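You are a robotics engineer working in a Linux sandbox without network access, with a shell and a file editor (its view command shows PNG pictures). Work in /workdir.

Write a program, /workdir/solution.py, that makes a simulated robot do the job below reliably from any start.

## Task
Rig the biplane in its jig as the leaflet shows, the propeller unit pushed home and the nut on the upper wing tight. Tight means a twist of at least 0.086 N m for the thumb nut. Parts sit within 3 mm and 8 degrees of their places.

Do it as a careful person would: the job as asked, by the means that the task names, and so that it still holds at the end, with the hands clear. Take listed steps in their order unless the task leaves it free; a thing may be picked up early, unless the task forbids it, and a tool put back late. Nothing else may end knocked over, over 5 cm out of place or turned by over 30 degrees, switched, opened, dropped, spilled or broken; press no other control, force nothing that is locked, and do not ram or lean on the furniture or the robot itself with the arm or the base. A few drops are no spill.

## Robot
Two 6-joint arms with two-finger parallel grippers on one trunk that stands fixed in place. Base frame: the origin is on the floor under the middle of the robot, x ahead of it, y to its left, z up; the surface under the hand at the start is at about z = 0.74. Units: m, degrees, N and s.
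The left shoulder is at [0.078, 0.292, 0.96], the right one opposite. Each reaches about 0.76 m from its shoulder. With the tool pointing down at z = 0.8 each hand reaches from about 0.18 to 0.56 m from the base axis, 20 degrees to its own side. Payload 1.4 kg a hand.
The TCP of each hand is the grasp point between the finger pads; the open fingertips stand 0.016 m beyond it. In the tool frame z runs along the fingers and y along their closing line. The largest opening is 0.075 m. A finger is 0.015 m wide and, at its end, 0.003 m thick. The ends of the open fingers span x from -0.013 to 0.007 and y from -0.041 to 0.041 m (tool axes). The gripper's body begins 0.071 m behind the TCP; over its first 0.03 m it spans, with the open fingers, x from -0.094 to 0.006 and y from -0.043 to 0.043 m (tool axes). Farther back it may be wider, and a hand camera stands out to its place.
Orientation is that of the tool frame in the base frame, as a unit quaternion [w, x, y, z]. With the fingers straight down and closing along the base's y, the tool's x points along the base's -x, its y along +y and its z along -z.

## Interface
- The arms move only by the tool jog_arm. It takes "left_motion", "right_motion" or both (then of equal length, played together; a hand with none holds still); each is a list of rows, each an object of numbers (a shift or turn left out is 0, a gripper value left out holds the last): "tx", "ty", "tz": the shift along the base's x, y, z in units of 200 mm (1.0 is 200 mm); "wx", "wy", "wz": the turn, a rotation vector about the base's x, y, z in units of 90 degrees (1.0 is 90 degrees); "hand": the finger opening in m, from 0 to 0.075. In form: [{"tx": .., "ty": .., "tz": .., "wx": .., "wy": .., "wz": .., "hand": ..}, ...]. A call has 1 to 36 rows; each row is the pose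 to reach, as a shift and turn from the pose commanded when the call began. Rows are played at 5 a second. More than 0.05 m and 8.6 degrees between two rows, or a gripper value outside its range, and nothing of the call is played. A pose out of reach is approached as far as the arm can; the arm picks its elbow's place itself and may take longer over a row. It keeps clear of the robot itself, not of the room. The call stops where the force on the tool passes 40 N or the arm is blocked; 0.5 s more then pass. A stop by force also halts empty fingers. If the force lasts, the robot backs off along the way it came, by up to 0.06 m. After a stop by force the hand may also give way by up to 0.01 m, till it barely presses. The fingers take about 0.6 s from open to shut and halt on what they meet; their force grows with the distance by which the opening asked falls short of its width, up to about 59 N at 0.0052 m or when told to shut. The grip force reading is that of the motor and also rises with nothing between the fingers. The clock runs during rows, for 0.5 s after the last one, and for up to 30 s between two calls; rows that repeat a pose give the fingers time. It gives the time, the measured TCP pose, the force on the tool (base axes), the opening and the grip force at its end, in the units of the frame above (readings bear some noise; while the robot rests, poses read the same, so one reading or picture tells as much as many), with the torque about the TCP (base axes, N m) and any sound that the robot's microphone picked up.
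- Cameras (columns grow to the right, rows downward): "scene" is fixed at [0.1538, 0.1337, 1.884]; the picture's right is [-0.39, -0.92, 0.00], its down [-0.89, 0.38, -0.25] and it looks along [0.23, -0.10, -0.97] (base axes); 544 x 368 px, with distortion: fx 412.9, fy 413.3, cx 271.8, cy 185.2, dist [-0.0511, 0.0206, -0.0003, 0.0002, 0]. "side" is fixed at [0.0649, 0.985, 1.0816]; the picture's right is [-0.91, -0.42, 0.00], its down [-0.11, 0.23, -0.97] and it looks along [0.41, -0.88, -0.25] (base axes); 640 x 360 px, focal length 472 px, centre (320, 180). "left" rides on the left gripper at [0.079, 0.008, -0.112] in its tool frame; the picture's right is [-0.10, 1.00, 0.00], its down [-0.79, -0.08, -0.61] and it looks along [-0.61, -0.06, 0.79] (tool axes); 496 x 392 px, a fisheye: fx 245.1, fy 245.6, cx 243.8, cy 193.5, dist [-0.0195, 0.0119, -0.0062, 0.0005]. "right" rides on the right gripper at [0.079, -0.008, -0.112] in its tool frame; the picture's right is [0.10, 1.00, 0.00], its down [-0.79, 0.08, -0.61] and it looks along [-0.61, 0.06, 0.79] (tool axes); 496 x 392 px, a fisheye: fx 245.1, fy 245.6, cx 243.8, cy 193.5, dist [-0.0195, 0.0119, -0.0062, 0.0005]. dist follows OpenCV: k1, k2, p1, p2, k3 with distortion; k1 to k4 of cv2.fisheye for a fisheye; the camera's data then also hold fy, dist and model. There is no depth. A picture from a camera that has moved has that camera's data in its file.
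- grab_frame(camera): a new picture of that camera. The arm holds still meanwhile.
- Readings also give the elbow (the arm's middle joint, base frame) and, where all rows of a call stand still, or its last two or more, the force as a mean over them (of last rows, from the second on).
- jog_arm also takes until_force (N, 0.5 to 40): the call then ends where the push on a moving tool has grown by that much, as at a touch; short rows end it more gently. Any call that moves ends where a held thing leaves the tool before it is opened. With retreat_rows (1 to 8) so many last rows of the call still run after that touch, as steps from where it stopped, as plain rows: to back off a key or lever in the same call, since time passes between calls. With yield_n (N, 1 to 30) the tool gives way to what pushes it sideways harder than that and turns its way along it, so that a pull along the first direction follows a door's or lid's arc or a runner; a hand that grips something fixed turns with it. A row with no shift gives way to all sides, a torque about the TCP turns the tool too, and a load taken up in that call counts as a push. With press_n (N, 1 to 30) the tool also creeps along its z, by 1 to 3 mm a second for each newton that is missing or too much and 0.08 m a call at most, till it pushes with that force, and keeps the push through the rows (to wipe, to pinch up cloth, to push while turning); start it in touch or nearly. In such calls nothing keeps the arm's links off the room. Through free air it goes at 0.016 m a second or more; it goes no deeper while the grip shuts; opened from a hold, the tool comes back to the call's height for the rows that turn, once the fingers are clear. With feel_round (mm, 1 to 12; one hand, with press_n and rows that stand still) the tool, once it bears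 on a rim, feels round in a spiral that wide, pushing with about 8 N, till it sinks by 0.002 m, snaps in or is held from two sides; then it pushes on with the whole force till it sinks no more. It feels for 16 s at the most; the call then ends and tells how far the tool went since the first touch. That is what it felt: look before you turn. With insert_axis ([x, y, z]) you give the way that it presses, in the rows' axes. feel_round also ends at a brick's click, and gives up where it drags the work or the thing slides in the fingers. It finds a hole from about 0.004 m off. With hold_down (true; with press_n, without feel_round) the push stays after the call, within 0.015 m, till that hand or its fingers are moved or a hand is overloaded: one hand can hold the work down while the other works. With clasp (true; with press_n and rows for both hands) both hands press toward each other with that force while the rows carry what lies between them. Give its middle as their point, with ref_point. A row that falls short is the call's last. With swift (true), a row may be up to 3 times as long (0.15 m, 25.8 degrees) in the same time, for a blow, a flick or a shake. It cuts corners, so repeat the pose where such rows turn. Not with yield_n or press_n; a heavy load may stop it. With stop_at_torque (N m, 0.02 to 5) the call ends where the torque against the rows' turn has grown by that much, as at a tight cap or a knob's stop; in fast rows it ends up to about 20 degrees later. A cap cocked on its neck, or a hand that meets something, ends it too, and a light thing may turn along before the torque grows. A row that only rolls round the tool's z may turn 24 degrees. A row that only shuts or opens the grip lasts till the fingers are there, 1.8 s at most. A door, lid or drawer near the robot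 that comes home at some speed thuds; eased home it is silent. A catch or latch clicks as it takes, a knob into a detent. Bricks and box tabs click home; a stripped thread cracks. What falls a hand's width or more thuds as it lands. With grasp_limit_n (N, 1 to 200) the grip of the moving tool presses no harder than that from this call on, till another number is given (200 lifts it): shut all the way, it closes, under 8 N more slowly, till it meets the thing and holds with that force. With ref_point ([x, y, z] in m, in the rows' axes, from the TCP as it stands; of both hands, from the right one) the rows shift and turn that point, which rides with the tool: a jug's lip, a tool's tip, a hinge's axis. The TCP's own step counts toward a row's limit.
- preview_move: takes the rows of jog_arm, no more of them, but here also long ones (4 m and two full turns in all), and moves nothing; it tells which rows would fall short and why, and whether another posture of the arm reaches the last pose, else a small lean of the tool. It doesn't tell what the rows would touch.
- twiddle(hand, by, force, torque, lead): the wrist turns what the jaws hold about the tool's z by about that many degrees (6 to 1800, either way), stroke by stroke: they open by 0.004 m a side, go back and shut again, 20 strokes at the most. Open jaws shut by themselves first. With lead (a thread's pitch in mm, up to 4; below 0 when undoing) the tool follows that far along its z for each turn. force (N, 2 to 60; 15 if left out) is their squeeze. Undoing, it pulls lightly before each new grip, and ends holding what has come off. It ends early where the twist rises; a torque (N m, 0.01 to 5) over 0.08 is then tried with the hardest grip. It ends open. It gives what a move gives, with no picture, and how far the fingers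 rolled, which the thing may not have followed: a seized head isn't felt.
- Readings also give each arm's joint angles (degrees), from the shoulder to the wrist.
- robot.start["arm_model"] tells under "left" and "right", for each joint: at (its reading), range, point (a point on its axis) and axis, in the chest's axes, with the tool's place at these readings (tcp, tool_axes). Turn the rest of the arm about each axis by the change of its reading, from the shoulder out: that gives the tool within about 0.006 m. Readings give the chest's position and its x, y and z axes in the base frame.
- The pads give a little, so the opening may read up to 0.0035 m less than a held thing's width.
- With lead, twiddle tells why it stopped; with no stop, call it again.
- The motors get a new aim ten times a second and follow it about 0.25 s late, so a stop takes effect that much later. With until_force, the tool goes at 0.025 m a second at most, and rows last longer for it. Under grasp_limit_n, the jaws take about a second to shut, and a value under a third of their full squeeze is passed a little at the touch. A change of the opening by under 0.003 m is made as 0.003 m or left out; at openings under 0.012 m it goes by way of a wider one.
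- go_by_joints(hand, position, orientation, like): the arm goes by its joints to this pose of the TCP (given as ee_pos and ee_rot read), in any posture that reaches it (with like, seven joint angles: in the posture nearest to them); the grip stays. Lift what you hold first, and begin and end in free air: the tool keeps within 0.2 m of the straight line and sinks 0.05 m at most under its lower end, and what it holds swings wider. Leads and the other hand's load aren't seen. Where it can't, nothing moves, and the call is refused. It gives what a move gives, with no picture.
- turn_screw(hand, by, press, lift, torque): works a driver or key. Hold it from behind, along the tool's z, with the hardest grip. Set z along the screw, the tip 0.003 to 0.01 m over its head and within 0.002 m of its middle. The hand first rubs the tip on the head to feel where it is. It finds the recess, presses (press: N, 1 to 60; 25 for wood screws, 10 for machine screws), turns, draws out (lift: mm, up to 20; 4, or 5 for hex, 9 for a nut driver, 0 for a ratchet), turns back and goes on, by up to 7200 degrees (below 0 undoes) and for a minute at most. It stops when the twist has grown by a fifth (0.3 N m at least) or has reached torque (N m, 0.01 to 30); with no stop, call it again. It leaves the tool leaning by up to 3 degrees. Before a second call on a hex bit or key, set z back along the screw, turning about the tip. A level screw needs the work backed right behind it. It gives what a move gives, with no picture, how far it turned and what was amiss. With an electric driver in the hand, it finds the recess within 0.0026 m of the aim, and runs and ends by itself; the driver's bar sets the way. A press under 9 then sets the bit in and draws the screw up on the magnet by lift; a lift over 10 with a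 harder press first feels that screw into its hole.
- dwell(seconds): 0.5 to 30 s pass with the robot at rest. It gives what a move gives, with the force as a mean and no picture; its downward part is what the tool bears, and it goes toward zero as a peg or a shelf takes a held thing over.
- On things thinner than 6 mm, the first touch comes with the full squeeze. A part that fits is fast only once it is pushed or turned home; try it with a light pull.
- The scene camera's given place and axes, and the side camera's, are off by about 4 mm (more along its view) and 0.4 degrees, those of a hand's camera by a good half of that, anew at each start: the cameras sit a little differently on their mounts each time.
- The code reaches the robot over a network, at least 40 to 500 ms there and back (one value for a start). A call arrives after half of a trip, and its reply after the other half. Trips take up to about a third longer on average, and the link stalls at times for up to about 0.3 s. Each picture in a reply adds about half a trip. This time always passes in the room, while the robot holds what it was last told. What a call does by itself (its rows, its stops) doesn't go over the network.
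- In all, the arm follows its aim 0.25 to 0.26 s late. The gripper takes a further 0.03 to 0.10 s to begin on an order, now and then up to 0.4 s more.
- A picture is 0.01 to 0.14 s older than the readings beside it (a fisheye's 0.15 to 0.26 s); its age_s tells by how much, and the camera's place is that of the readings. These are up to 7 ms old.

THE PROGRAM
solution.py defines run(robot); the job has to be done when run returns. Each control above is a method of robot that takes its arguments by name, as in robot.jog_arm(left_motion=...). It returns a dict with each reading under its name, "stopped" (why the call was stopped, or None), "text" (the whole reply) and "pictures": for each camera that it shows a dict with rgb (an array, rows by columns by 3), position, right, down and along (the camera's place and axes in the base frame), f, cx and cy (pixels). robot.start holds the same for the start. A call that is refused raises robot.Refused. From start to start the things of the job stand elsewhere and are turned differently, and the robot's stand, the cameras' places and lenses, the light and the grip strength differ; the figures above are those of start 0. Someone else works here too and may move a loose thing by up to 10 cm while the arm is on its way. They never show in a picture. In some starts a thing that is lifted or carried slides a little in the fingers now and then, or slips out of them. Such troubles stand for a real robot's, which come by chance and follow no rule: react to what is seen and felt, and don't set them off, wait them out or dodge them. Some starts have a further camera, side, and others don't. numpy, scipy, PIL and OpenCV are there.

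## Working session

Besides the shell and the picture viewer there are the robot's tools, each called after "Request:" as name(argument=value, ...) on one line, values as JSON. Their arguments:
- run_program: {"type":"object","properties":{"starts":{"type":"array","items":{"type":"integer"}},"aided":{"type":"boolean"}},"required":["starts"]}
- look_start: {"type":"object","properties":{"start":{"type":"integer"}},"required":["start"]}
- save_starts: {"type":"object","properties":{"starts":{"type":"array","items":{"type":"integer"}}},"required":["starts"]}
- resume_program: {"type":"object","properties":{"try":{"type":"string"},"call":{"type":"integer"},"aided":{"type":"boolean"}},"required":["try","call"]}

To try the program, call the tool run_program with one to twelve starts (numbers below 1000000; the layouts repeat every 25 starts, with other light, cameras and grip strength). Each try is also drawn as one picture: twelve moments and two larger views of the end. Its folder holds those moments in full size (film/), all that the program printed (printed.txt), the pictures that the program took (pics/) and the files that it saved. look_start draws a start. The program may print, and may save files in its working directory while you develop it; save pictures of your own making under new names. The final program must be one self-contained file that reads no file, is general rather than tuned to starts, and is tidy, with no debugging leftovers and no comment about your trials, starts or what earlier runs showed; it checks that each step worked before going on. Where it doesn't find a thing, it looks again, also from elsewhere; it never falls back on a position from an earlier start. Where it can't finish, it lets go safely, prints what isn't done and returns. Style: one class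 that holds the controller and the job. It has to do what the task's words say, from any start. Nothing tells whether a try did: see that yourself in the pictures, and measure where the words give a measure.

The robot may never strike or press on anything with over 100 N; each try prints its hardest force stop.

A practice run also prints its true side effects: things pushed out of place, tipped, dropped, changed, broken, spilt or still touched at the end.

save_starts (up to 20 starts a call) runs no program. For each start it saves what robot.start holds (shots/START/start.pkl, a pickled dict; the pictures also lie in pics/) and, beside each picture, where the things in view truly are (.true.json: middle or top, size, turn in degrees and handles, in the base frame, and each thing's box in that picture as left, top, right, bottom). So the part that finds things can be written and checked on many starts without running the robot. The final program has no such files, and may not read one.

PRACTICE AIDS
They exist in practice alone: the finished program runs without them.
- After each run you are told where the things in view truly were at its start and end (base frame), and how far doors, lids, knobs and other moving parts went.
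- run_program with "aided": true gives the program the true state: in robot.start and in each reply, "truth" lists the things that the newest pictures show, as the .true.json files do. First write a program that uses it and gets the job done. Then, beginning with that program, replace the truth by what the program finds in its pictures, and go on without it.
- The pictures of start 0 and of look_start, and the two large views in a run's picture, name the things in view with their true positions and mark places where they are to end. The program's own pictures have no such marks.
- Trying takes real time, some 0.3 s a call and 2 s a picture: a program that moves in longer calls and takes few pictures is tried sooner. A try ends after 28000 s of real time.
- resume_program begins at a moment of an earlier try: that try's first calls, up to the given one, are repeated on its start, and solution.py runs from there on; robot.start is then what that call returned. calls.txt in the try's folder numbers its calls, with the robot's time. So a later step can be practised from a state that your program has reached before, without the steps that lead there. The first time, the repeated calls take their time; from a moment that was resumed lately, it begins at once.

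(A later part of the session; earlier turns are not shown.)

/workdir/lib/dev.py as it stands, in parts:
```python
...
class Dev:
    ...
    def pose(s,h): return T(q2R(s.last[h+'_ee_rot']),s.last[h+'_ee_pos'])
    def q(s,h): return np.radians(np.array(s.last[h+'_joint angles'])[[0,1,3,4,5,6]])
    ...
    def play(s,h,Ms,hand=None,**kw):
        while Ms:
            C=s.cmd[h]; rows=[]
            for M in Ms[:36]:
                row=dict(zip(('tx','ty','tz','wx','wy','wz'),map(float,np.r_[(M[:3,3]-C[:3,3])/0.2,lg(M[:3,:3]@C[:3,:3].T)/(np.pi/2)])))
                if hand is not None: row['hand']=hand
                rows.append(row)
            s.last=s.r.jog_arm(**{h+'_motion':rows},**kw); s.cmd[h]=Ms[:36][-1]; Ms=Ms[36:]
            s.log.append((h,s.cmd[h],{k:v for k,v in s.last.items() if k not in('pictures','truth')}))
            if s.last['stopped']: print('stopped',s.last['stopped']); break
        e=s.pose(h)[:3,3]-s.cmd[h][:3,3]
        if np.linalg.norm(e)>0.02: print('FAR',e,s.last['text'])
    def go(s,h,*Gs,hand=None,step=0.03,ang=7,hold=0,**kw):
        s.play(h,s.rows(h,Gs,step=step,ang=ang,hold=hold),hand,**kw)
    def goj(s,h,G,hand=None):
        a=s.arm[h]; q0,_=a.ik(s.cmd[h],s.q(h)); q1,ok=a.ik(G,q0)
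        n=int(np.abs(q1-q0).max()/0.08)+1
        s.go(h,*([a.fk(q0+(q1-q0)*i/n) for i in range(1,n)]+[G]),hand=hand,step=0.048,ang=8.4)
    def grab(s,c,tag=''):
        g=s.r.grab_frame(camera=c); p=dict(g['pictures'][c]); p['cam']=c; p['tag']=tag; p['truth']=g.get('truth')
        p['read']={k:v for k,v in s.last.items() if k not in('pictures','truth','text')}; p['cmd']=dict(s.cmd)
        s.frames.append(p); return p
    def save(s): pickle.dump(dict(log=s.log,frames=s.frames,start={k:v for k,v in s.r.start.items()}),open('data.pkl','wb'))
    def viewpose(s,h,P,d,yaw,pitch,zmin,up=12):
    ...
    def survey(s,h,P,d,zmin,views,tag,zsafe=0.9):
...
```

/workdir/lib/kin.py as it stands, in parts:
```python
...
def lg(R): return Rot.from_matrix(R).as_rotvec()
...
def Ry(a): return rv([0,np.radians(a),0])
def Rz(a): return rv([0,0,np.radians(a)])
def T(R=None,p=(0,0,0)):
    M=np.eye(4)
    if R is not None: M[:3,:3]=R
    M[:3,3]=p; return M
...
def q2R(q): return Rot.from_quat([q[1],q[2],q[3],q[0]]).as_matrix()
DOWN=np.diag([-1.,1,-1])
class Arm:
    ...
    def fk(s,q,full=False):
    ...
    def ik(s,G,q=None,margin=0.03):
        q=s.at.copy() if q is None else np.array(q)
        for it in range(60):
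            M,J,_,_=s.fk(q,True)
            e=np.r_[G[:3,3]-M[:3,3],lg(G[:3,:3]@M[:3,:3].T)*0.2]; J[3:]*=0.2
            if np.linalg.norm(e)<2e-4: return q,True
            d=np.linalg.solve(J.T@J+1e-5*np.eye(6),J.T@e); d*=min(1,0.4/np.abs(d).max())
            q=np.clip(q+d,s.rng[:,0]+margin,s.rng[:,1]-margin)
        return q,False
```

Request:
run_program(starts=[3,19])

```text
start 3: the program ran to its end; ended at 80 s after 65 calls; force stops 0; side effects: none; picture: runs/006_start3/film.png
truly, at the start (base frame, m): lower wing middle [0.395, 0.42, 0.76], turned -90.0 degrees; upper wing middle [0.477, 0.42, 0.757], turned -90.0 degrees; tailplane middle [0.557, 0.42, 0.756], turned -90.0 degrees; fuselage middle [0.47, 0.098, 0.78], turned -115.0 degrees; wing strut middle [0.537, -0.214, 0.775], turned -90.0 degrees; wing strut middle [0.537, -0.25, 0.775], turned -90.0 degrees; wing pylon middle [0.328, 0.091, 0.751], turned 172.0 degrees; tail fin middle [0.542, -0.286, 0.77], turned -90.0 degrees; propeller unit middle [0.411, -0.25, 0.771], turned -90.0 degrees; thumb nut middle [0.356, -0.015, 0.746], turned -54.0 degrees; mailing box lid flap middle [0.3, -0.431, 0.741], turned to 0.0 degrees (shut 90.0, open 0.0); mailing box lid middle [0.3, -0.523, 0.741], turned to 0.0 degrees (shut 90.0, open 0.0); mailing box left lid wing middle [0.191, -0.52, 0.741], turned to 0.0 degrees (shut 90.0, open 0.0); mailing box right lid wing middle [0.409, -0.52, 0.741], turned to 0.0 degrees (shut 90.0, open 0.0); mailing box back wall middle [0.3, -0.62, 0.741], turned to -0.0 degrees (shut 90.0, open 0.0); mailing box left back ear middle [0.181, -0.62, 0.741], turned to 0.0 degrees (shut 90.0, open 0.0)
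truly, at the end (base frame, m): lower wing middle [0.395, 0.42, 0.76], turned -90.0 degrees; upper wing middle [0.477, 0.42, 0.757], turned -90.0 degrees; tailplane middle [0.557, 0.42, 0.756], turned -90.0 degrees; fuselage middle [0.47, 0.098, 0.78], turned -115.0 degrees; wing strut middle [0.537, -0.214, 0.775], turned -90.0 degrees; wing strut middle [0.537, -0.25, 0.775], turned -90.0 degrees; wing pylon middle [0.328, 0.091, 0.751], turned 172.0 degrees; tail fin middle [0.542, -0.286, 0.77], turned -90.0 degrees; propeller unit middle [0.411, -0.25, 0.771], turned -90.0 degrees; thumb nut middle [0.356, -0.015, 0.746], turned -54.0 degrees; mailing box lid flap middle [0.3, -0.431, 0.741], turned to 0.0 degrees (shut 90.0, open 0.0); mailing box right lid wing middle [0.409, -0.52, 0.741], turned to 0.0 degrees (shut 90.0, open 0.0); mailing box lid middle [0.3, -0.523, 0.741], turned to 0.0 degrees (shut 90.0, open 0.0); mailing box right back ear middle [0.419, -0.62, 0.741], turned to 0.0 degrees (shut 90.0, open 0.0); biplane leaflet middle [0.715, 0.059, 0.885], turned -88.0 degrees; mailing box left lid wing middle [0.191, -0.52, 0.741], turned to 0.0 degrees (shut 90.0, open 0.0)
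truly, parts that move: mailing box lid flap turns from 90 (shut) to 0 (open) degrees: 0 at the start, 0 to 0 on the way, 0 at the end; mailing box lid turns from 90 (shut) to 0 (open) degrees: 0 at the start, 0 to 0 on the way, 0 at the end; mailing box left lid wing turns from 90 (shut) to 0 (open) degrees: 0 at the start, 0 to 0 on the way, 0 at the end; mailing box right lid wing turns from 90 (shut) to 0 (open) degrees: 0 at the start, 0 to 0 on the way, 0 at the end; mailing box back wall turns from 90 (shut) to 0 (open) degrees: -0 at the start, -0 to -0 on the way, -0 at the end; mailing box left back ear turns from 90 (shut) to 0 (open) degrees: 0 at the start, 0 to 0 on the way, 0 at the end; mailing box right back ear turns from 90 (shut) to 0 (open) degrees: 0 at the start, 0 to 0 on the way, 0 at the end
-120.0]
chest position: [0.0002, -0.0, 0.9599]
chest axes: [[1.0, 0.0, 0.0], [0.0, 1.0, 0.0], [0.0, 0.0, 1.0]]
FAR [-0.01 -0.   -0.02] clock: 57.6
left_ee_pos: [0.292, 0.1672, 0.98]
left_ee_rot: [0.008, 0.004, 1.0, -0.004]
left_wrist_force: [-0.6, -0.1, 0.7]
left_torque: [-0.05, 0.02, 0.02]
left_gripper_width: 0.075
left_finger_force: 0.1
left_joint angles: [25.8, 6.6, 0.0, 97.5, 75.0, 90.0, 25.2]
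left_elbow: [0.1051, 0.278, 1.222]
right_ee_pos: [0.5004, -0.2772, 0.9391]
right_ee_rot: [0.245, -0.001, 0.969, 0.029]
right_wrist_force: [-0.1, 1.2, -2.5]
right_torque: [-0.06, 0.09, -0.08]
right_gripper_width: 0.075
right_finger_force: 0.1
right_joint angles: [1.9, 21.1, 0.0, 90.7, 39.7, 87.7, 2.3]
right_elbow: [0.1747, -0.2961, 1.206]
right joints allow a turn about the tool's z of: [120.0, -120.0]
chest position: [0.0002, -0.0, 0.9599]
chest axes: [[1.0, 0.0, 0.0], [0.0, 1.0, 0.0], [0.0, 0.0, 1.0]]
FAR [-0.01 -0.   -0.02] clock: 61.4
left_ee_pos: [0.292, 0.1672, 0.98]
left_ee_rot: [0.008, 0.004, 1.0, -0.004]
left_wrist_force: [-0.3, 0.3, -0.1]
left_torque: [-0.01, 0.01, 0.0]
left_gripper_width: 0.075
left_finger_force: 0.0
left_joint angles: [25.8, 6.6, 0.0, 97.5, 75.0, 90.0, 25.2]
left_elbow: [0.1051, 0.278, 1.222]
right_ee_pos: [0.4696, -0.2639, 0.8979]
right_ee_rot: [0.168, 0.005, 0.986, 0.01]
right_wrist_force: [0.7, 1.5, -2.4]
right_torque: [-0.05, 0.11, -0.09]
right_gripper_width: 0.075
right_finger_force: 0.0
right_joint angles: [4.7, 24.1, 0.0, 93.8, 42.6, 90.6, 5.2]
right_elbow: [0.188, -0.2889, 1.2009]
right joints allow a turn about the tool's z of: [110.0, -120.0]
chest position: [0.0002, -0.0, 0.9599]
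chest axes: [[1.0, 0.0, 0.0], [0.0, 1.0, 0.0], [0.0, 0.0, 1.0]]
FAR [-0.02 -0.   -0.02] clock: 66.8
left_ee_pos: [0.292, 0.1672, 0.98]
left_ee_rot: [0.008, 0.004, 1.0, -0.004]
left_wrist_force: [0.1, -0.4, -0.1]
left_torque: [0.03, 0.02, -0.02]
left_gripper_width: 0.075
left_finger_force: 0.1
left_joint angles: [25.8, 6.6, 0.0, 97.5, 75.0, 90.0, 25.2]
left_elbow: [0.1051, 0.278, 1.222]
right_ee_pos: [0.4514, -0.2594, 0.8768]
right_ee_rot: [0.128, 0.007, 0.992, -0.002]
right_wrist_force: [0.9, 0.9, -2.2]
right_torque: [-0.07, 0.11, -0.06]
right_gripper_width: 0.075
right_finger_force: 0.1
right_joint angles: [6.0, 25.9, 0.0, 95.7, 43.9, 91.8, 6.5]
right_elbow: [0.1948, -0.286, 1.1981]
right joints allow a turn about the tool's z of: [110.0, -130.0]
chest position: [0.0002, -0.0, 0.9599]
chest axes: [[1.0, 0.0, 0.0], [0.0, 1.0, 0.0], [0.0, 0.0, 1.0]]

start 19: the program ran to its end; ended at 85 s after 65 calls; force stops 0; side effects: none; picture: runs/006_start19/film.png
truly, at the start (base frame, m): lower wing middle [0.345, 0.37, 0.76], turned -90.0 degrees; upper wing middle [0.427, 0.37, 0.757], turned -90.0 degrees; tailplane middle [0.507, 0.37, 0.756], turned -90.0 degrees; fuselage middle [0.343, 0.005, 0.773], turned 21.0 degrees; wing strut middle [0.487, -0.264, 0.775], turned -90.0 degrees; wing strut middle [0.487, -0.3, 0.775], turned -90.0 degrees; wing pylon middle [0.555, -0.081, 0.751], turned -73.0 degrees; tail fin middle [0.492, -0.336, 0.77], turned -90.0 degrees; propeller unit middle [0.409, -0.299, 0.756], turned -85.0 degrees; thumb nut middle [0.558, -0.189, 0.746], turned 56.0 degrees; biplane leaflet middle [0.677, 0.05, 0.885], turned -91.0 degrees; mailing box lid flap middle [0.25, -0.481, 0.741], turned to 0.0 degrees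 (shut 90.0, open 0.0)
truly, at the end (base frame, m): lower wing middle [0.345, 0.37, 0.76], turned -90.0 degrees; upper wing middle [0.427, 0.37, 0.757], turned -90.0 degrees; tailplane middle [0.507, 0.37, 0.756], turned -90.0 degrees; fuselage middle [0.343, 0.005, 0.773], turned 21.0 degrees; wing strut middle [0.487, -0.264, 0.775], turned -90.0 degrees; wing strut middle [0.487, -0.3, 0.775], turned -90.0 degrees; wing pylon middle [0.555, -0.081, 0.751], turned -73.0 degrees; tail fin middle [0.492, -0.336, 0.77], turned -90.0 degrees; propeller unit middle [0.409, -0.299, 0.756], turned -85.0 degrees; thumb nut middle [0.558, -0.189, 0.746], turned 56.0 degrees; mailing box lid flap middle [0.25, -0.481, 0.741], turned to 0.0 degrees (shut 90.0, open 0.0); mailing box right lid wing middle [0.359, -0.571, 0.741], turned to 0.0 degrees (shut 90.0, open 0.0); biplane leaflet middle [0.677, 0.05, 0.885], turned -91.0 degrees; mailing box lid middle [0.25, -0.573, 0.741], turned to 0.0 degrees (shut 90.0, open 0.0); mailing box right back ear middle [0.369, -0.671, 0.741], turned to 0.0 degrees (shut 90.0, open 0.0)
truly, parts that move: mailing box lid flap turns from 90 (shut) to 0 (open) degrees: 0 at the start, 0 to 0 on the way, 0 at the end; mailing box right lid wing turns from 90 (shut) to 0 (open) degrees: 0 at the start, 0 to 0 on the way, 0 at the end; mailing box lid turns from 90 (shut) to 0 (open) degrees: 0 at the start, 0 to 0 on the way, 0 at the end; mailing box right back ear turns from 90 (shut) to 0 (open) degrees: 0 at the start, 0 to 0 on the way, 0 at the end; mailing box left lid wing turns from 90 (shut) to 0 (open) degrees: 0 at the start, 0 to 0 on the way, 0 at the end
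0.0, -120.0]
chest position: [-0.0001, -0.0, 0.96]
chest axes: [[1.0, 0.0, 0.0], [0.0, 1.0, 0.0], [0.0, 0.0, 1.0]]
FAR [-0.01 -0.   -0.02] clock: 62.0
left_ee_pos: [0.3041, 0.1469, 0.9802]
left_ee_rot: [0.011, 0.007, 1.0, 0.005]
left_wrist_force: [1.2, 0.7, -0.7]
left_torque: [0.01, -0.02, 0.03]
left_gripper_width: 0.075
left_finger_force: 0.1
left_joint angles: [28.7, 11.0, 0.0, 92.2, 75.9, 91.1, 27.9]
left_elbow: [0.122, 0.266, 1.2192]
right_ee_pos: [0.4999, -0.2783, 0.9396]
right_ee_rot: [0.247, -0.003, 0.969, 0.028]
right_wrist_force: [0.7, 0.8, -2.4]
right_torque: [-0.04, 0.1, -0.11]
right_gripper_width: 0.075
right_finger_force: 0.1
right_joint angles: [1.7, 20.9, 0.0, 90.9, 39.5, 87.6, 1.9]
right_elbow: [0.1738, -0.297, 1.207]
right joints allow a turn about the tool's z of: [120.0, -120.0]
chest position: [-0.0001, -0.0, 0.96]
chest axes: [[1.0, 0.0, 0.0], [0.0, 1.0, 0.0], [0.0, 0.0, 1.0]]
FAR [-0.01 -0.   -0.02] clock: 66.1
left_ee_pos: [0.3041, 0.1469, 0.9802]
left_ee_rot: [0.011, 0.007, 1.0, 0.005]
left_wrist_force: [0.1, 0.0, 0.4]
left_torque: [0.02, -0.03, -0.02]
left_gripper_width: 0.075
left_finger_force: 0.1
left_joint angles: [28.7, 11.0, 0.0, 92.2, 75.9, 91.1, 27.9]
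left_elbow: [0.122, 0.266, 1.2192]
right_ee_pos: [0.4695, -0.2662, 0.8995]
right_ee_rot: [0.172, 0.003, 0.985, 0.009]
right_wrist_force: [1.2, 1.7, -2.7]
right_torque: [-0.08, 0.08, -0.11]
right_gripper_width: 0.075
right_finger_force: 0.0
right_joint angles: [4.5, 23.7, 0.0, 94.1, 42.4, 90.6, 4.7]
right_elbow: [0.1859, -0.29, 1.202]
right joints allow a turn about the tool's z of: [110.0, -120.0]
chest position: [-0.0001, -0.0, 0.96]
chest axes: [[1.0, 0.0, 0.0], [0.0, 1.0, 0.0], [0.0, 0.0, 1.0]]
FAR [-0.01 -0.   -0.02] clock: 69.1
left_ee_pos: [0.3041, 0.1469, 0.9802]
left_ee_rot: [0.011, 0.007, 1.0, 0.005]
left_wrist_force: [0.1, 0.9, 0.1]
left_torque: [-0.01, 0.0, -0.01]
left_gripper_width: 0.075
left_finger_force: 0.1
left_joint angles: [28.7, 11.0, 0.0, 92.2, 75.9, 91.1, 27.9]
left_elbow: [0.122, 0.266, 1.2192]
right_ee_pos: [0.4612, -0.2593, 0.8871]
right_ee_rot: [0.149, 0.005, 0.989, 0.003]
right_wrist_force: [0.3, 0.6, -0.8]
right_torque: [-0.1, 0.07, -0.06]
right_gripper_width: 0.075
right_finger_force: 0.1
right_joint angles: [5.7, 25.2, 0.0, 94.5, 43.3, 91.4, 6.1]
right_elbow: [0.1921, -0.287, 1.199]
right joints allow a turn about the tool's z of: [110.0, -120.0]
chest position: [-0.0001, -0.0, 0.96]
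chest axes: [[1.0, 0.0, 0.0], [0.0, 1.0, 0.0], [0.0, 0.0, 1.0]]
```

```bash
cd /workdir; ls -l --time-style=full-iso runs/006*/{solution.py,out.pkl,film.png} | cut -c30-; python3 - <<'E'
import pickle,numpy as np,cv2
np.set_printoptions(precision=2,suppress=True,linewidth=170)
ims=[]
for r in ('006_start3','006_start19'):
    o=pickle.load(open(f'runs/{r}/out.pkl','rb'))
    for j in range(6):
        im=np.full((300,300,3),255,np.uint8); P=[(int(150+x[1][j]*45),int(150-x[2][j]*45)) for x in o if x[0] in('gbj','step')]
        for k in range(-3,4): cv2.line(im,(150+k*45,0),(150+k*45,300),(220,220,220)); cv2.line(im,(0,150+k*45),(300,150+k*45),(220,220,220))
        for a,b in zip(P,P[1:]): cv2.line(im,a,b,(200,0,0)); cv2.circle(im,b,2,(0,0,200),-1)
        ims.append(im)
    for x in o[:1]+o[-13:]: print(x[0],x[1][0].round(1),x[1]-x[2],x[4],x[6])
cv2.imwrite('v/a.png',np.vstack([np.hstack(ims[:6]),np.hstack(ims[6:])]))
E
```

```text
237 1970-01-01 00:00:00.000000000 +0000 runs/006_start19/film.png
325 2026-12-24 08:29:14.793247401 +0000 runs/006_start19/out.pkl
364 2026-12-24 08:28:27.044505827 +0000 runs/006_start19/solution.py
299 1970-01-01 00:00:00.000000000 +0000 runs/006_start3/film.png
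325 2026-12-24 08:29:10.738993592 +0000 runs/006_start3/out.pkl
364 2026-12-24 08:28:26.607571423 +0000 runs/006_start3/solution.py
gbj 0.0 [-0.57  0.78 -1.48 -2.53  0.74  2.65] [-5.2, -0.4, -0.8] 1.2
step 2.0 [0.44 1.4  0.82 1.01 1.   0.73] [-0.1, -1.0, 1.8] 50.1
dwell 2.0 [0.37 1.18 0.79 0.89 0.92 0.66] [-1.6, -1.0, 2.1] 55.8
big -6.0 [-0.52 -1.85 -0.82 -1.74 -1.73 -1.25] [-0.1, 1.2, -2.5] 57.6
big 6.0 [0.43 1.42 0.34 1.23 1.35 1.32] [0.3, 0.5, 1.3] 59.7
big -3.0 [-0.38 -1.9  -0.92 -1.7  -1.63 -1.12] [0.7, 1.5, -2.4] 61.4
big 3.0 [0.52 1.1  0.9  1.11 1.55 1.22] [-0.4, -0.4, 1.7] 62.9
big -2.0 [-0.3  -1.98 -0.57 -1.23 -1.29 -0.95] [2.0, -0.2, -1.5] 64.3
big 2.0 [0.37 0.97 1.07 1.23 1.27 1.21] [0.3, -0.5, 1.9] 65.7
big -1.5 [-0.15 -2.04 -1.45 -1.31 -1.45 -0.97] [0.9, 0.9, -2.2] 66.8
big 1.5 [0.28 0.92 0.4  1.22 1.2  0.97] [-0.3, -0.5, 0.3] 68.0
big 0.0 [-0.44 -0.62 -0.93 -0.65 -0.31 -0.67] [-2.2, 0.2, -2.3] 68.9
dither 0.0 [-0.08 -0.11  0.64 -0.49 -0.19 -0.4 ] [2.1, 0.9, 1.4] 74.3
dither 0.0 [-0.03 -0.55  1.04 -0.67  0.03  0.08] [1.2, 0.0, 1.1] 79.6
gbj 0.0 [ 0.33  0.32  0.78 -3.29  0.63 -2.43] [2.2, 0.0, 1.2] 1.1
step 2.0 [0.46 1.15 0.51 1.   1.19 0.6 ] [-1.3, -1.5, 0.5] 54.4
dwell 2.0 [0.34 1.09 0.43 1.01 1.08 0.6 ] [-1.3, -1.4, 0.6] 60.2
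big -6.0 [-0.42 -1.54 -1.2  -1.46 -1.75 -0.92] [0.7, 0.8, -2.4] 62.0
big 6.0 [0.47 1.33 0.24 1.11 1.17 0.88] [-0.5, -1.0, 1.5] 64.3
big -3.0 [-0.12 -1.35 -1.4  -1.3  -1.66 -0.62] [1.2, 1.7, -2.7] 66.1
big 3.0 [0.71 1.13 0.85 1.05 1.59 1.27] [0.3, -0.9, 2.2] 67.7
big -2.0 [-0.4  -1.79 -0.85 -1.17 -1.54 -1.02] [0.3, 0.6, -0.8] 69.1
big 2.0 [0.59 0.68 1.47 1.03 1.42 1.18] [-0.3, -1.2, 1.2] 70.5
big -1.5 [-0.08 -2.36  0.21 -2.16 -1.44 -0.54] [0.9, 0.8, -1.8] 71.7
big 1.5 [0.57 0.73 0.43 1.06 1.53 1.11] [2.5, -0.1, 1.0] 72.9
big 0.0 [-0.39 -0.77 -0.95 -0.55 -0.11 -0.43] [-1.1, -0.1, -3.1] 73.9
dither 0.0 [ 0.14  0.46 -0.86  0.2  -0.06  0.14] [-4.3, -1.0, -0.5] 79.3
dither 0.0 [ 0.18  0.12  0.05 -0.92  0.01  0.05] [2.3, 0.1, 0.9] 84.7
```

View /workdir/v/a.png

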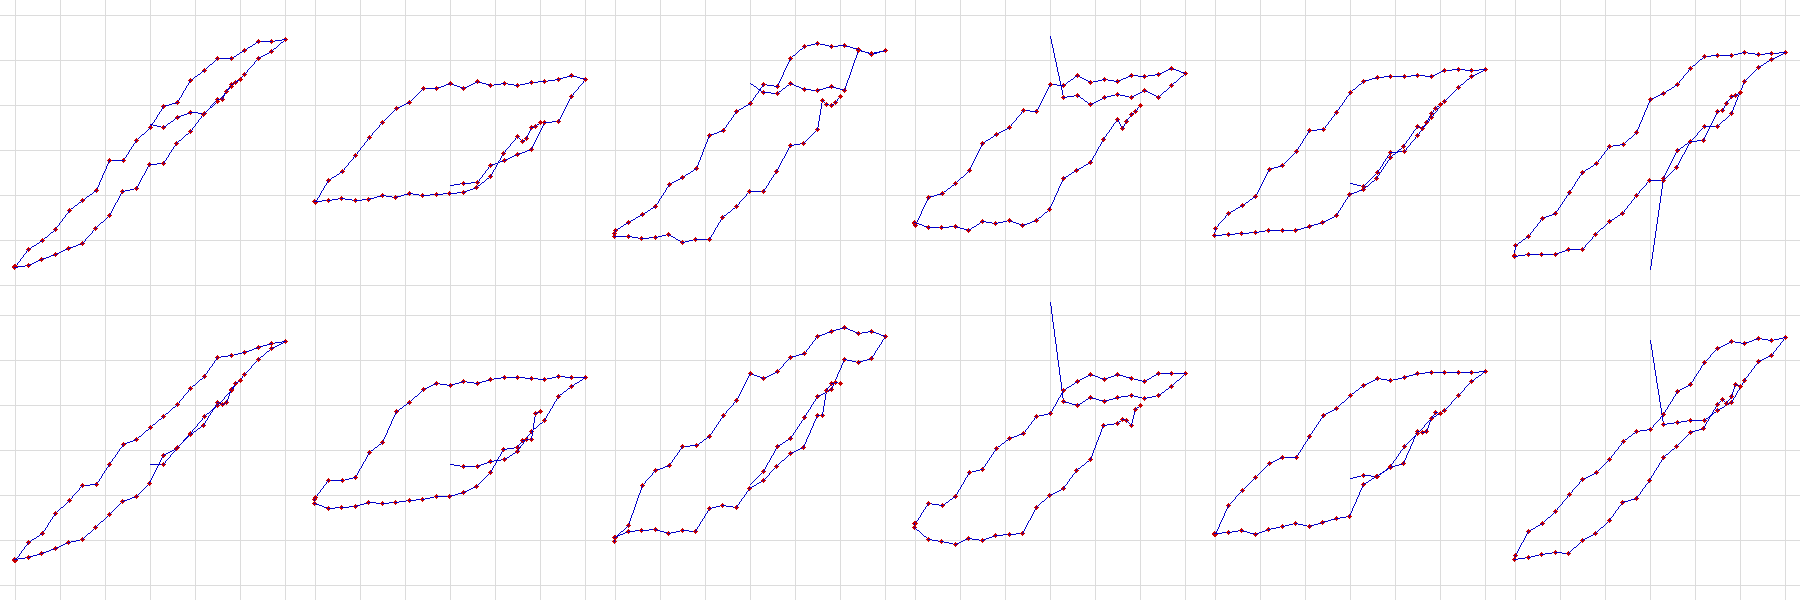

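```bash
cd /workdir
sed -i 's/if np.linalg.norm(e)<2e-4: return q,True/if np.linalg.norm(e)<1e-5: return q,True/' lib/kin.py
sed -i "s/if np.linalg.norm(e)>0.02: print('FAR',e,s.last\['text'\])/if 'out of reach' in s.last['text']: print('SHORT',e)/" lib/dev.py
cat > solution.py <<'E'
import sys; sys.path.insert(0,'/workdir/lib')
from dev import *
def run(robot):
    d=Dev(robot); h='right'; a=d.arm[h]
    G=T(Ry(-15)@DOWN,[0.45,-0.25,0.88]); q=Rot.from_matrix(G[:3,:3]).as_quat()
    d.last=robot.go_by_joints(hand=h,position=list(G[:3,3]),orientation=[q[3],q[0],q[1],q[2]]); d.cmd[h]=G
    q0,_=a.ik(G,d.q(h)); out=[]
    def rec(tag,dq): out.append((tag,q0,dq,{k:v for k,v in d.last.items() if k not in('text','pictures')}))
    for v in [-6,-2,0]+list(np.arange(0.06,2.5,.06))+[1,0]+list(np.arange(-.06,-2.5,-.06)):
        dq=np.radians(v*np.ones(6)); d.go(h,a.fk(q0+dq)); rec('step',dq)
    for k in range(6):
        d.last=robot.dwell(seconds=1+k); rec('dwell',dq)
    for j in range(6):
        for v in [0]+list(np.arange(.1,1.3,.1)):
            dq=np.radians(-1.2*np.ones(6)); dq[j]=np.radians(v+1); d.go(h,a.fk(q0+dq)); rec('j%d'%j,dq)
    pickle.dump((out,{k:v for k,v in robot.start.items() if k!='pictures'}),open('out.pkl','wb'))
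E
```

```text
(no output)
```

Request:
run_program(starts=[16])

```text
start 16: the program ran to its end; ended at 183 s after 172 calls; force stops 0; side effects: none; picture: runs/007_start16/film.png
truly, at the start (base frame, m): lower wing middle [0.445, 0.27, 0.76], turned -90.0 degrees; upper wing middle [0.527, 0.27, 0.757], turned -90.0 degrees; tailplane middle [0.607, 0.27, 0.756], turned -90.0 degrees; fuselage middle [0.543, -0.25, 0.797], turned -90.0 degrees; wing strut middle [0.587, -0.364, 0.775], turned -90.0 degrees; wing strut middle [0.587, -0.4, 0.775], turned -90.0 degrees; wing pylon middle [0.41, -0.142, 0.751], turned -38.0 degrees; tail fin middle [0.592, -0.436, 0.77], turned -90.0 degrees; propeller unit middle [0.461, -0.4, 0.771], turned -90.0 degrees; thumb nut middle [0.4, -0.434, 0.746], turned -160.0 degrees; biplane leaflet middle [0.749, -0.089, 0.885], turned -90.0 degrees; mailing box lid flap middle [0.35, -0.581, 0.741], turned to 0.0 degrees (shut 90.0, open 0.0)
truly, at the end (base frame, m): lower wing middle [0.445, 0.27, 0.76], turned -90.0 degrees; upper wing middle [0.527, 0.27, 0.757], turned -90.0 degrees; tailplane middle [0.607, 0.27, 0.756], turned -90.0 degrees; fuselage middle [0.543, -0.25, 0.797], turned -90.0 degrees; wing strut middle [0.587, -0.364, 0.775], turned -90.0 degrees; wing strut middle [0.587, -0.4, 0.775], turned -90.0 degrees; wing pylon middle [0.41, -0.142, 0.751], turned -38.0 degrees; tail fin middle [0.592, -0.436, 0.77], turned -90.0 degrees; propeller unit middle [0.461, -0.4, 0.771], turned -90.0 degrees; thumb nut middle [0.4, -0.434, 0.746], turned -160.0 degrees; biplane leaflet middle [0.749, -0.089, 0.885], turned -90.0 degrees; mailing box lid flap middle [0.35,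 -0.581, 0.741], turned to 0.0 degrees (shut 90.0, open 0.0); mailing box right lid wing middle [0.459, -0.671, 0.741], turned to 0.0 degrees (shut 90.0, open 0.0)
truly, parts that move: mailing box lid flap turns from 90 (shut) to 0 (open) degrees: 0 at the start, 0 to 0 on the way, 0 at the end; mailing box right lid wing turns from 90 (shut) to 0 (open) degrees: 0 at the start, 0 to 0 on the way, 0 at the end; mailing box lid turns from 90 (shut) to 0 (open) degrees: 0 at the start, 0 to 0 on the way, 0 at the end
```

```bash
cd /workdir; cat > /tmp/a.py <<'E'
import sys,glob; sys.path.insert(0,'/workdir/lib')
from kin import *
import pickle,cv2
np.set_printoptions(precision=2,suppress=True,linewidth=170)
o,st=pickle.load(open(sorted(glob.glob('runs/*start16/out.pkl'))[-1],'rb')); h='right'; a=Arm(st,h)
def est(r):
    q=np.radians(np.array(r[h+'_joint angles'])[[0,1,3,4,5,6]]); M,J,P,A=a.fk(q,True)
    Je=np.zeros((3,6)); Je[:,:2]=np.cross(A[:2],P[2]-P[:2]).T
    ch=np.array(r['chest position'])-st['chest position']
    e=np.r_[(r[h+'_ee_pos']-M[:3,3])/1e-4,lg(q2R(r[h+'_ee_rot'])@M[:3,:3].T)/8e-4,np.zeros(6)]
    return q+np.linalg.lstsq(np.vstack([J[:3]/1e-4,J[3:]/8e-4,np.eye(6)/6e-4]),e,rcond=None)[0]
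ims=[]
for part in (0,1):
  for j in range(6):
    im=np.full((420,300,3),255,np.uint8); X=[x for x in o if x[0]==('step' if part==0 else 'j%d'%j)]
    P=[(int(150+np.degrees(x[2][j])*58),int(210-np.degrees(est(x[3])-x[1])[j]*90)) for x in X] if part==0 else [(int((np.degrees(x[2][j])-.9)*200),int(350-np.degrees(est(x[3])-est(X[0][3]))[j]*200)) for x in X]
    for p,b in zip(P,P[1:]): cv2.line(im,p,b,(200,0,0)); cv2.circle(im,b,1,(0,0,200),-1)
    ims.append(im)
cv2.imwrite('v/a.png',np.vstack([np.hstack(ims[:6]),np.hstack(ims[6:])]))
for x in o[20:34]+o[85:93]: print(x[0],np.degrees(x[2]-est(x[3])+x[1]),x[3][h+'_ee_pos'],x[3][h+'_wrist_force'],x[3][h+'_torque'],x[3]['clock'])
E
python3 /tmp/a.py
```

```text
step [0.39 1.14 0.51 1.06 1.11 0.95] [0.4461, -0.2455, 0.8779] [0.6, -0.8, 1.7] [0.08, -0.07, 0.04] 21.9
step [0.41 1.11 0.5  0.96 1.05 1.  ] [0.4449, -0.2457, 0.8769] [-1.6, -1.5, 1.6] [0.08, -0.09, 0.06] 22.8
step [0.4  1.17 0.55 1.01 1.09 0.98] [0.4448, -0.2453, 0.8769] [-2.5, -2.0, 1.4] [0.07, -0.09, 0.09] 23.8
step [0.45 1.23 0.6  1.04 1.13 1.04] [0.4446, -0.2454, 0.8768] [-0.4, -0.4, 1.4] [0.08, -0.04, 0.1] 24.7
step [0.41 1.2  0.68 0.91 1.03 0.62] [0.4437, -0.2449, 0.8763] [-2.4, -1.3, 1.0] [0.07, -0.02, 0.07] 25.6
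step [0.44 1.16 0.71 0.96 1.08 0.67] [0.4433, -0.2448, 0.8755] [-0.9, -0.6, 1.1] [0.08, -0.07, 0.05] 26.6
step [0.47 1.19 0.78 0.93 1.06 0.68] [0.443, -0.2448, 0.8753] [-1.3, -0.1, 1.3] [0.06, -0.04, 0.13] 27.5
step [0.5  1.15 0.83 0.95 1.13 0.66] [0.4426, -0.2445, 0.8747] [0.4, -1.0, 1.6] [0.06, -0.05, 0.11] 28.4
step [0.44 1.22 0.83 1.04 1.08 0.62] [0.4424, -0.244, 0.8745] [1.4, -0.5, 2.3] [0.08, -0.05, 0.07] 29.4
step [0.46 1.28 0.36 1.1  1.1  0.6 ] [0.4393, -0.2443, 0.8721] [-1.6, -0.4, 1.0] [0.06, -0.1, 0.05] 30.4
step [0.48 1.32 0.43 1.07 1.11 0.54] [0.439, -0.2441, 0.872] [-1.0, -1.6, 1.6] [0.08, -0.04, 0.06] 31.3
step [0.53 1.37 0.48 1.13 1.17 0.59] [0.4389, -0.244, 0.8719] [0.4, -0.7, 2.1] [0.06, -0.06, 0.03] 32.2
step [0.56 1.35 0.55 1.18 1.22 0.65] [0.4388, -0.2439, 0.8715] [-1.1, -1.6, 1.9] [0.08, -0.08, 0.02] 33.2
step [0.61 1.41 0.6  1.24 1.28 0.7 ] [0.4387, -0.2438, 0.8714] [-0.7, -1.1, 1.5] [0.04, -0.05, 0.1] 34.1
step [-0.63 -2.23 -0.35 -1.21 -1.19 -0.95] [0.4673, -0.2581, 0.8914] [1.0, 0.9, -2.5] [-0.08, 0.03, -0.07] 82.9
step [-0.68 -2.28 -0.38 -1.23 -1.26 -1.  ] [0.4677, -0.2582, 0.8916] [-1.2, 0.1, -2.8] [-0.04, 0.03, -0.08] 83.8
dwell [-0.64 -2.26 -0.31 -1.24 -1.24 -0.99] [0.4681, -0.2583, 0.892] [-0.5, 1.2, -2.8] [-0.05, 0.0, -0.1] 85.6
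dwell [-0.62 -2.19 -0.24 -1.27 -1.25 -0.98] [0.4683, -0.2585, 0.8928] [-0.7, 1.4, -2.9] [-0.05, 0.03, -0.06] 88.3
dwell [-0.63 -2.15 -0.14 -1.25 -1.27 -0.6 ] [0.469, -0.2587, 0.8935] [2.0, 0.7, -1.6] [-0.04, 0.07, -0.07] 92.0
dwell [-0.56 -2.06 -0.11 -1.2  -1.26 -0.58] [0.4695, -0.2591, 0.8945] [2.6, 1.1, -1.5] [-0.1, 0.06, -0.07] 96.8
dwell [-0.51 -2.03 -0.02 -1.17 -1.17 -0.6 ] [0.4702, -0.2592, 0.8951] [2.0, 0.1, -1.9] [-0.04, 0.06, -0.08] 102.5
dwell [-0.45 -1.91 -0.   -1.14 -1.16 -0.59] [0.4706, -0.2595, 0.896] [2.1, 0.6, -1.5] [-0.08, 0.08, -0.07] 109.3
```

View /workdir/v/a.png

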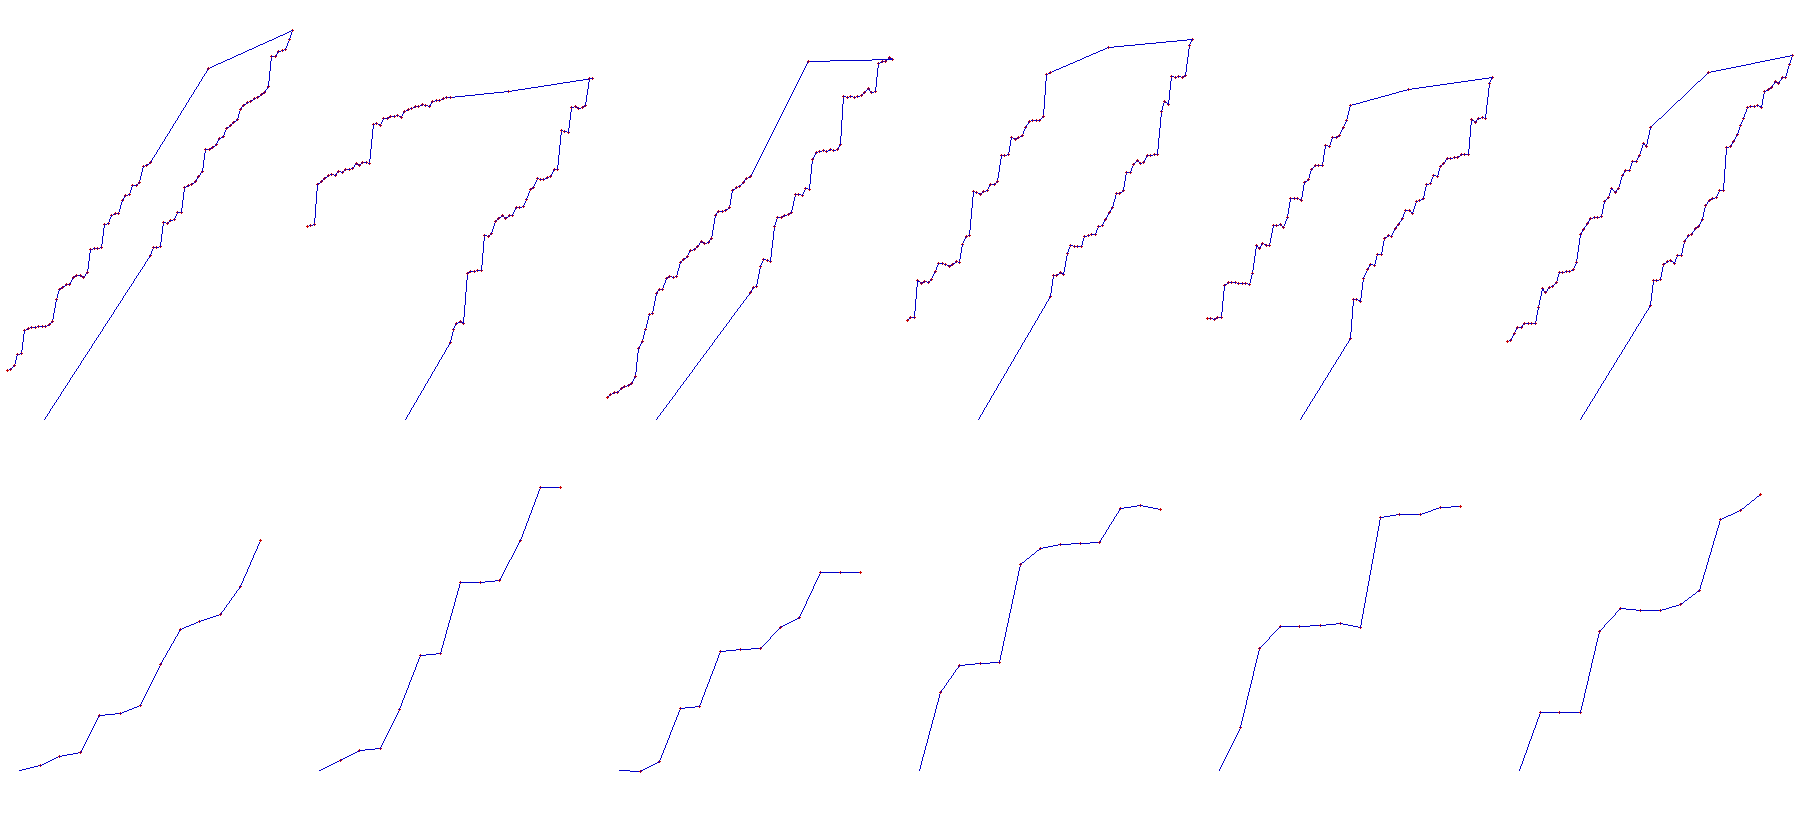

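```bash
cd /workdir; cat >> lib/kin.py <<'E'
def qest(a,h,r):
    q=np.radians(np.array(r[h+'_joint angles'])[[0,1,3,4,5,6]]); M,J,P,A=a.fk(q,True)
    e=np.r_[(r[h+'_ee_pos']-M[:3,3])/1e-4,lg(q2R(r[h+'_ee_rot'])@M[:3,:3].T)/8e-4,np.zeros(6)]
    return q+np.linalg.lstsq(np.vstack([J[:3]/1e-4,J[3:]/8e-4,np.eye(6)/6e-4]),e,rcond=None)[0]
E
cat > solution.py <<'E'
import sys; sys.path.insert(0,'/workdir/lib')
from dev import *
def run(robot):
    d=Dev(robot); h='right'; a=d.arm[h]; rng=np.random.default_rng(1)
    G=T(Ry(-15)@DOWN,[0.45,-0.25,0.88]); q=Rot.from_matrix(G[:3,:3]).as_quat()
    d.last=robot.go_by_joints(hand=h,position=list(G[:3,3]),orientation=[q[3],q[0],q[1],q[2]]); d.cmd[h]=G
    out=[]; db=np.radians([.4,1.5,.6,1.1,1.1,.8]); c=np.radians([0,-.3,0,0,0,0]); q00=qest(a,h,d.last)
    def do(tag,x,offs):
        q=qest(a,h,d.last); d.play(h,[a.fk(q+c+o) for o in offs],swift=False); out.append((tag,np.degrees(x),np.degrees(qest(a,h,d.last)-q),d.last['clock']))
    alt=np.array([1,1,-1,1,1,1]); z=np.zeros(6)
    def sg(): return np.where(qest(a,h,d.last)>q00,-1,1)
    do('x',z,[z])
    for k in range(50):
        x=(db+np.radians(rng.uniform(0,1.2,6)))*sg(); do('pulse',x,[x,z])
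    for k in range(40):
        s=sg(); x=np.radians(rng.uniform(0,1.2,6))*s; do('step',x,[x+db*s]*3+[x])
    for k in range(40):
        s=sg(); x=np.radians(rng.uniform(0,.6,6))*s; b=x-s*(db+np.radians(1.2)); do('back',x,[b/2,b,b,x,x+db*s,x+db*s,x+db*s,x])
    pickle.dump(out,open('out.pkl','wb'))
E
```

```text
(no output)
```

Request:
run_program(starts=[16])

```text
start 16: the program ran to its end; ended at 215 s after 132 calls; force stops 0; side effects: none; picture: runs/008_start16/film.png
truly, at the start (base frame, m): lower wing middle [0.445, 0.27, 0.76], turned -90.0 degrees; upper wing middle [0.527, 0.27, 0.757], turned -90.0 degrees; tailplane middle [0.607, 0.27, 0.756], turned -90.0 degrees; fuselage middle [0.543, -0.25, 0.797], turned -90.0 degrees; wing strut middle [0.587, -0.364, 0.775], turned -90.0 degrees; wing strut middle [0.587, -0.4, 0.775], turned -90.0 degrees; wing pylon middle [0.41, -0.142, 0.751], turned -38.0 degrees; tail fin middle [0.592, -0.436, 0.77], turned -90.0 degrees; propeller unit middle [0.461, -0.4, 0.771], turned -90.0 degrees; thumb nut middle [0.4, -0.434, 0.746], turned -160.0 degrees; biplane leaflet middle [0.749, -0.089, 0.885], turned -90.0 degrees; mailing box lid flap middle [0.35, -0.581, 0.741], turned to 0.0 degrees (shut 90.0, open 0.0)
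truly, at the end (base frame, m): lower wing middle [0.445, 0.27, 0.76], turned -90.0 degrees; upper wing middle [0.527, 0.27, 0.757], turned -90.0 degrees; tailplane middle [0.607, 0.27, 0.756], turned -90.0 degrees; fuselage middle [0.543, -0.25, 0.797], turned -90.0 degrees; wing strut middle [0.587, -0.364, 0.775], turned -90.0 degrees; wing strut middle [0.587, -0.4, 0.775], turned -90.0 degrees; wing pylon middle [0.41, -0.142, 0.751], turned -38.0 degrees; tail fin middle [0.592, -0.436, 0.77], turned -90.0 degrees; propeller unit middle [0.461, -0.4, 0.771], turned -90.0 degrees; thumb nut middle [0.4, -0.434, 0.746], turned -160.0 degrees; mailing box lid flap middle [0.35, -0.581, 0.741], turned to 0.0 degrees (shut 90.0, open 0.0); biplane leaflet middle [0.749, -0.089, 0.885], turned -90.0 degrees; mailing box lid middle [0.35, -0.673, 0.741], turned to 0.0 degrees (shut 90.0, open 0.0); mailing box right lid wing middle [0.459, -0.671, 0.741], turned to 0.0 degrees (shut 90.0, open 0.0)
truly, parts that move: mailing box lid flap turns from 90 (shut) to 0 (open) degrees: 0 at the start, 0 to 0 on the way, 0 at the end; mailing box right lid wing turns from 90 (shut) to 0 (open) degrees: 0 at the start, 0 to 0 on the way, 0 at the end; mailing box lid turns from 90 (shut) to 0 (open) degrees: 0 at the start, 0 to 0 on the way, 0 at the end
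```

```bash
cd /workdir; cat > /tmp/a.py <<'E'
import sys,glob,pickle,cv2,numpy as np
o=pickle.load(open(sorted(glob.glob('runs/*start16/out.pkl'))[-1],'rb')); db=[.4,1.5,.6,1.1,1.1,.8]
ims=[]
for tag in ('pulse','step','back'):
  for j in range(6):
    im=np.full((300,280,3),255,np.uint8)
    for k in range(0,15,2): cv2.line(im,(20+k*20,0),(20+k*20,300),(220,220,220)); cv2.line(im,(0,260-k*20),(300,260-k*20),(220,220,220))
    cv2.line(im,(20,260),(280,0),(0,200,0))
    for x in o:
        if x[0]==tag: s=np.sign(x[1][j]); cv2.circle(im,(int(20+(abs(x[1][j])-(db[j] if tag=='pulse' else 0))*200),int(260-s*x[2][j]*200)),3,(0,0,200) if s>0 else (200,0,0),-1)
    ims.append(im)
cv2.imwrite('v/a.png',np.vstack([np.hstack(ims[k:k+6]) for k in (0,6,12)]))
E
python3 /tmp/a.py
```

```text
(no output)
```

View /workdir/v/a.png

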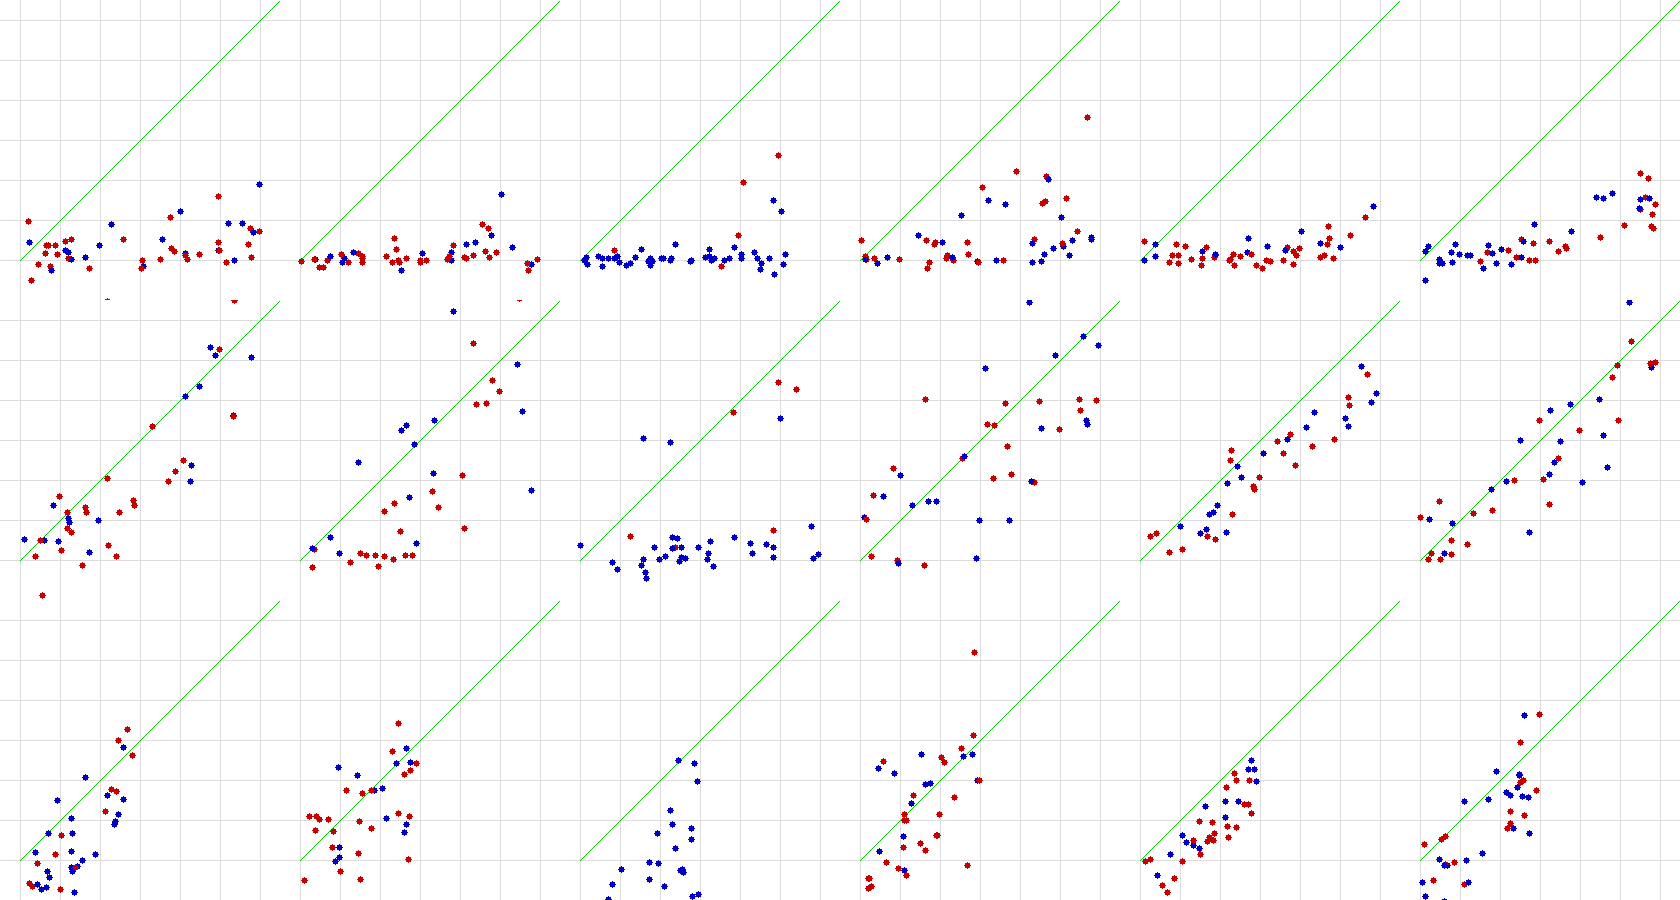

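```bash
cd /workdir
cat > solution.py <<'E'
import sys; sys.path.insert(0,'/workdir/lib')
from dev import *
def run(robot):
    d=Dev(robot); tr={t['name']:t for t in robot.start['truth']}
    x,y=tr['lower wing']['centre'][:2]
    d.goj('right',T(DOWN,[0.25,-0.45,0.98])); d.goj('left',T(DOWN,[0.25,0.4,0.98])); d.grab('scene')
    d.survey('left',[x+0.162,y,0.76],0.14,0.80,[(90,-15),(0,-15),(-90,-15)],'tp')
    d.survey('left',[x,y,0.76],0.14,0.80,[(-90,-25),(0,-25),(90,-25)],'lw')
    d.goj('left',T(DOWN,[0.35,0.3,0.95]))
    P=np.array([0.40,-0.10,0.90])
    for pit,zz in ((35,0.0),(10,-0.04)):
        G=d.viewpose('left',P+[0,0.0,zz+0.03],0.27,-60,pit,0.83,up=8); print(G[:3,3])
        d.goj('left',G)
        for yaw,w in ((120,.075),(90,.075),(90,0),(60,0),(30,0),(30,.075),(0,.075),(-30,.03),(-60,.075)):
            R=Rz(yaw)@DOWN; d.goj('right',T(R,P+R@[.03,0,0]),hand=w); d.go('right',d.cmd['right'],hand=w,hold=3); d.grab('left','obs'); d.grab('right','own')
    d.save()
E
```

```text
(no output)
```

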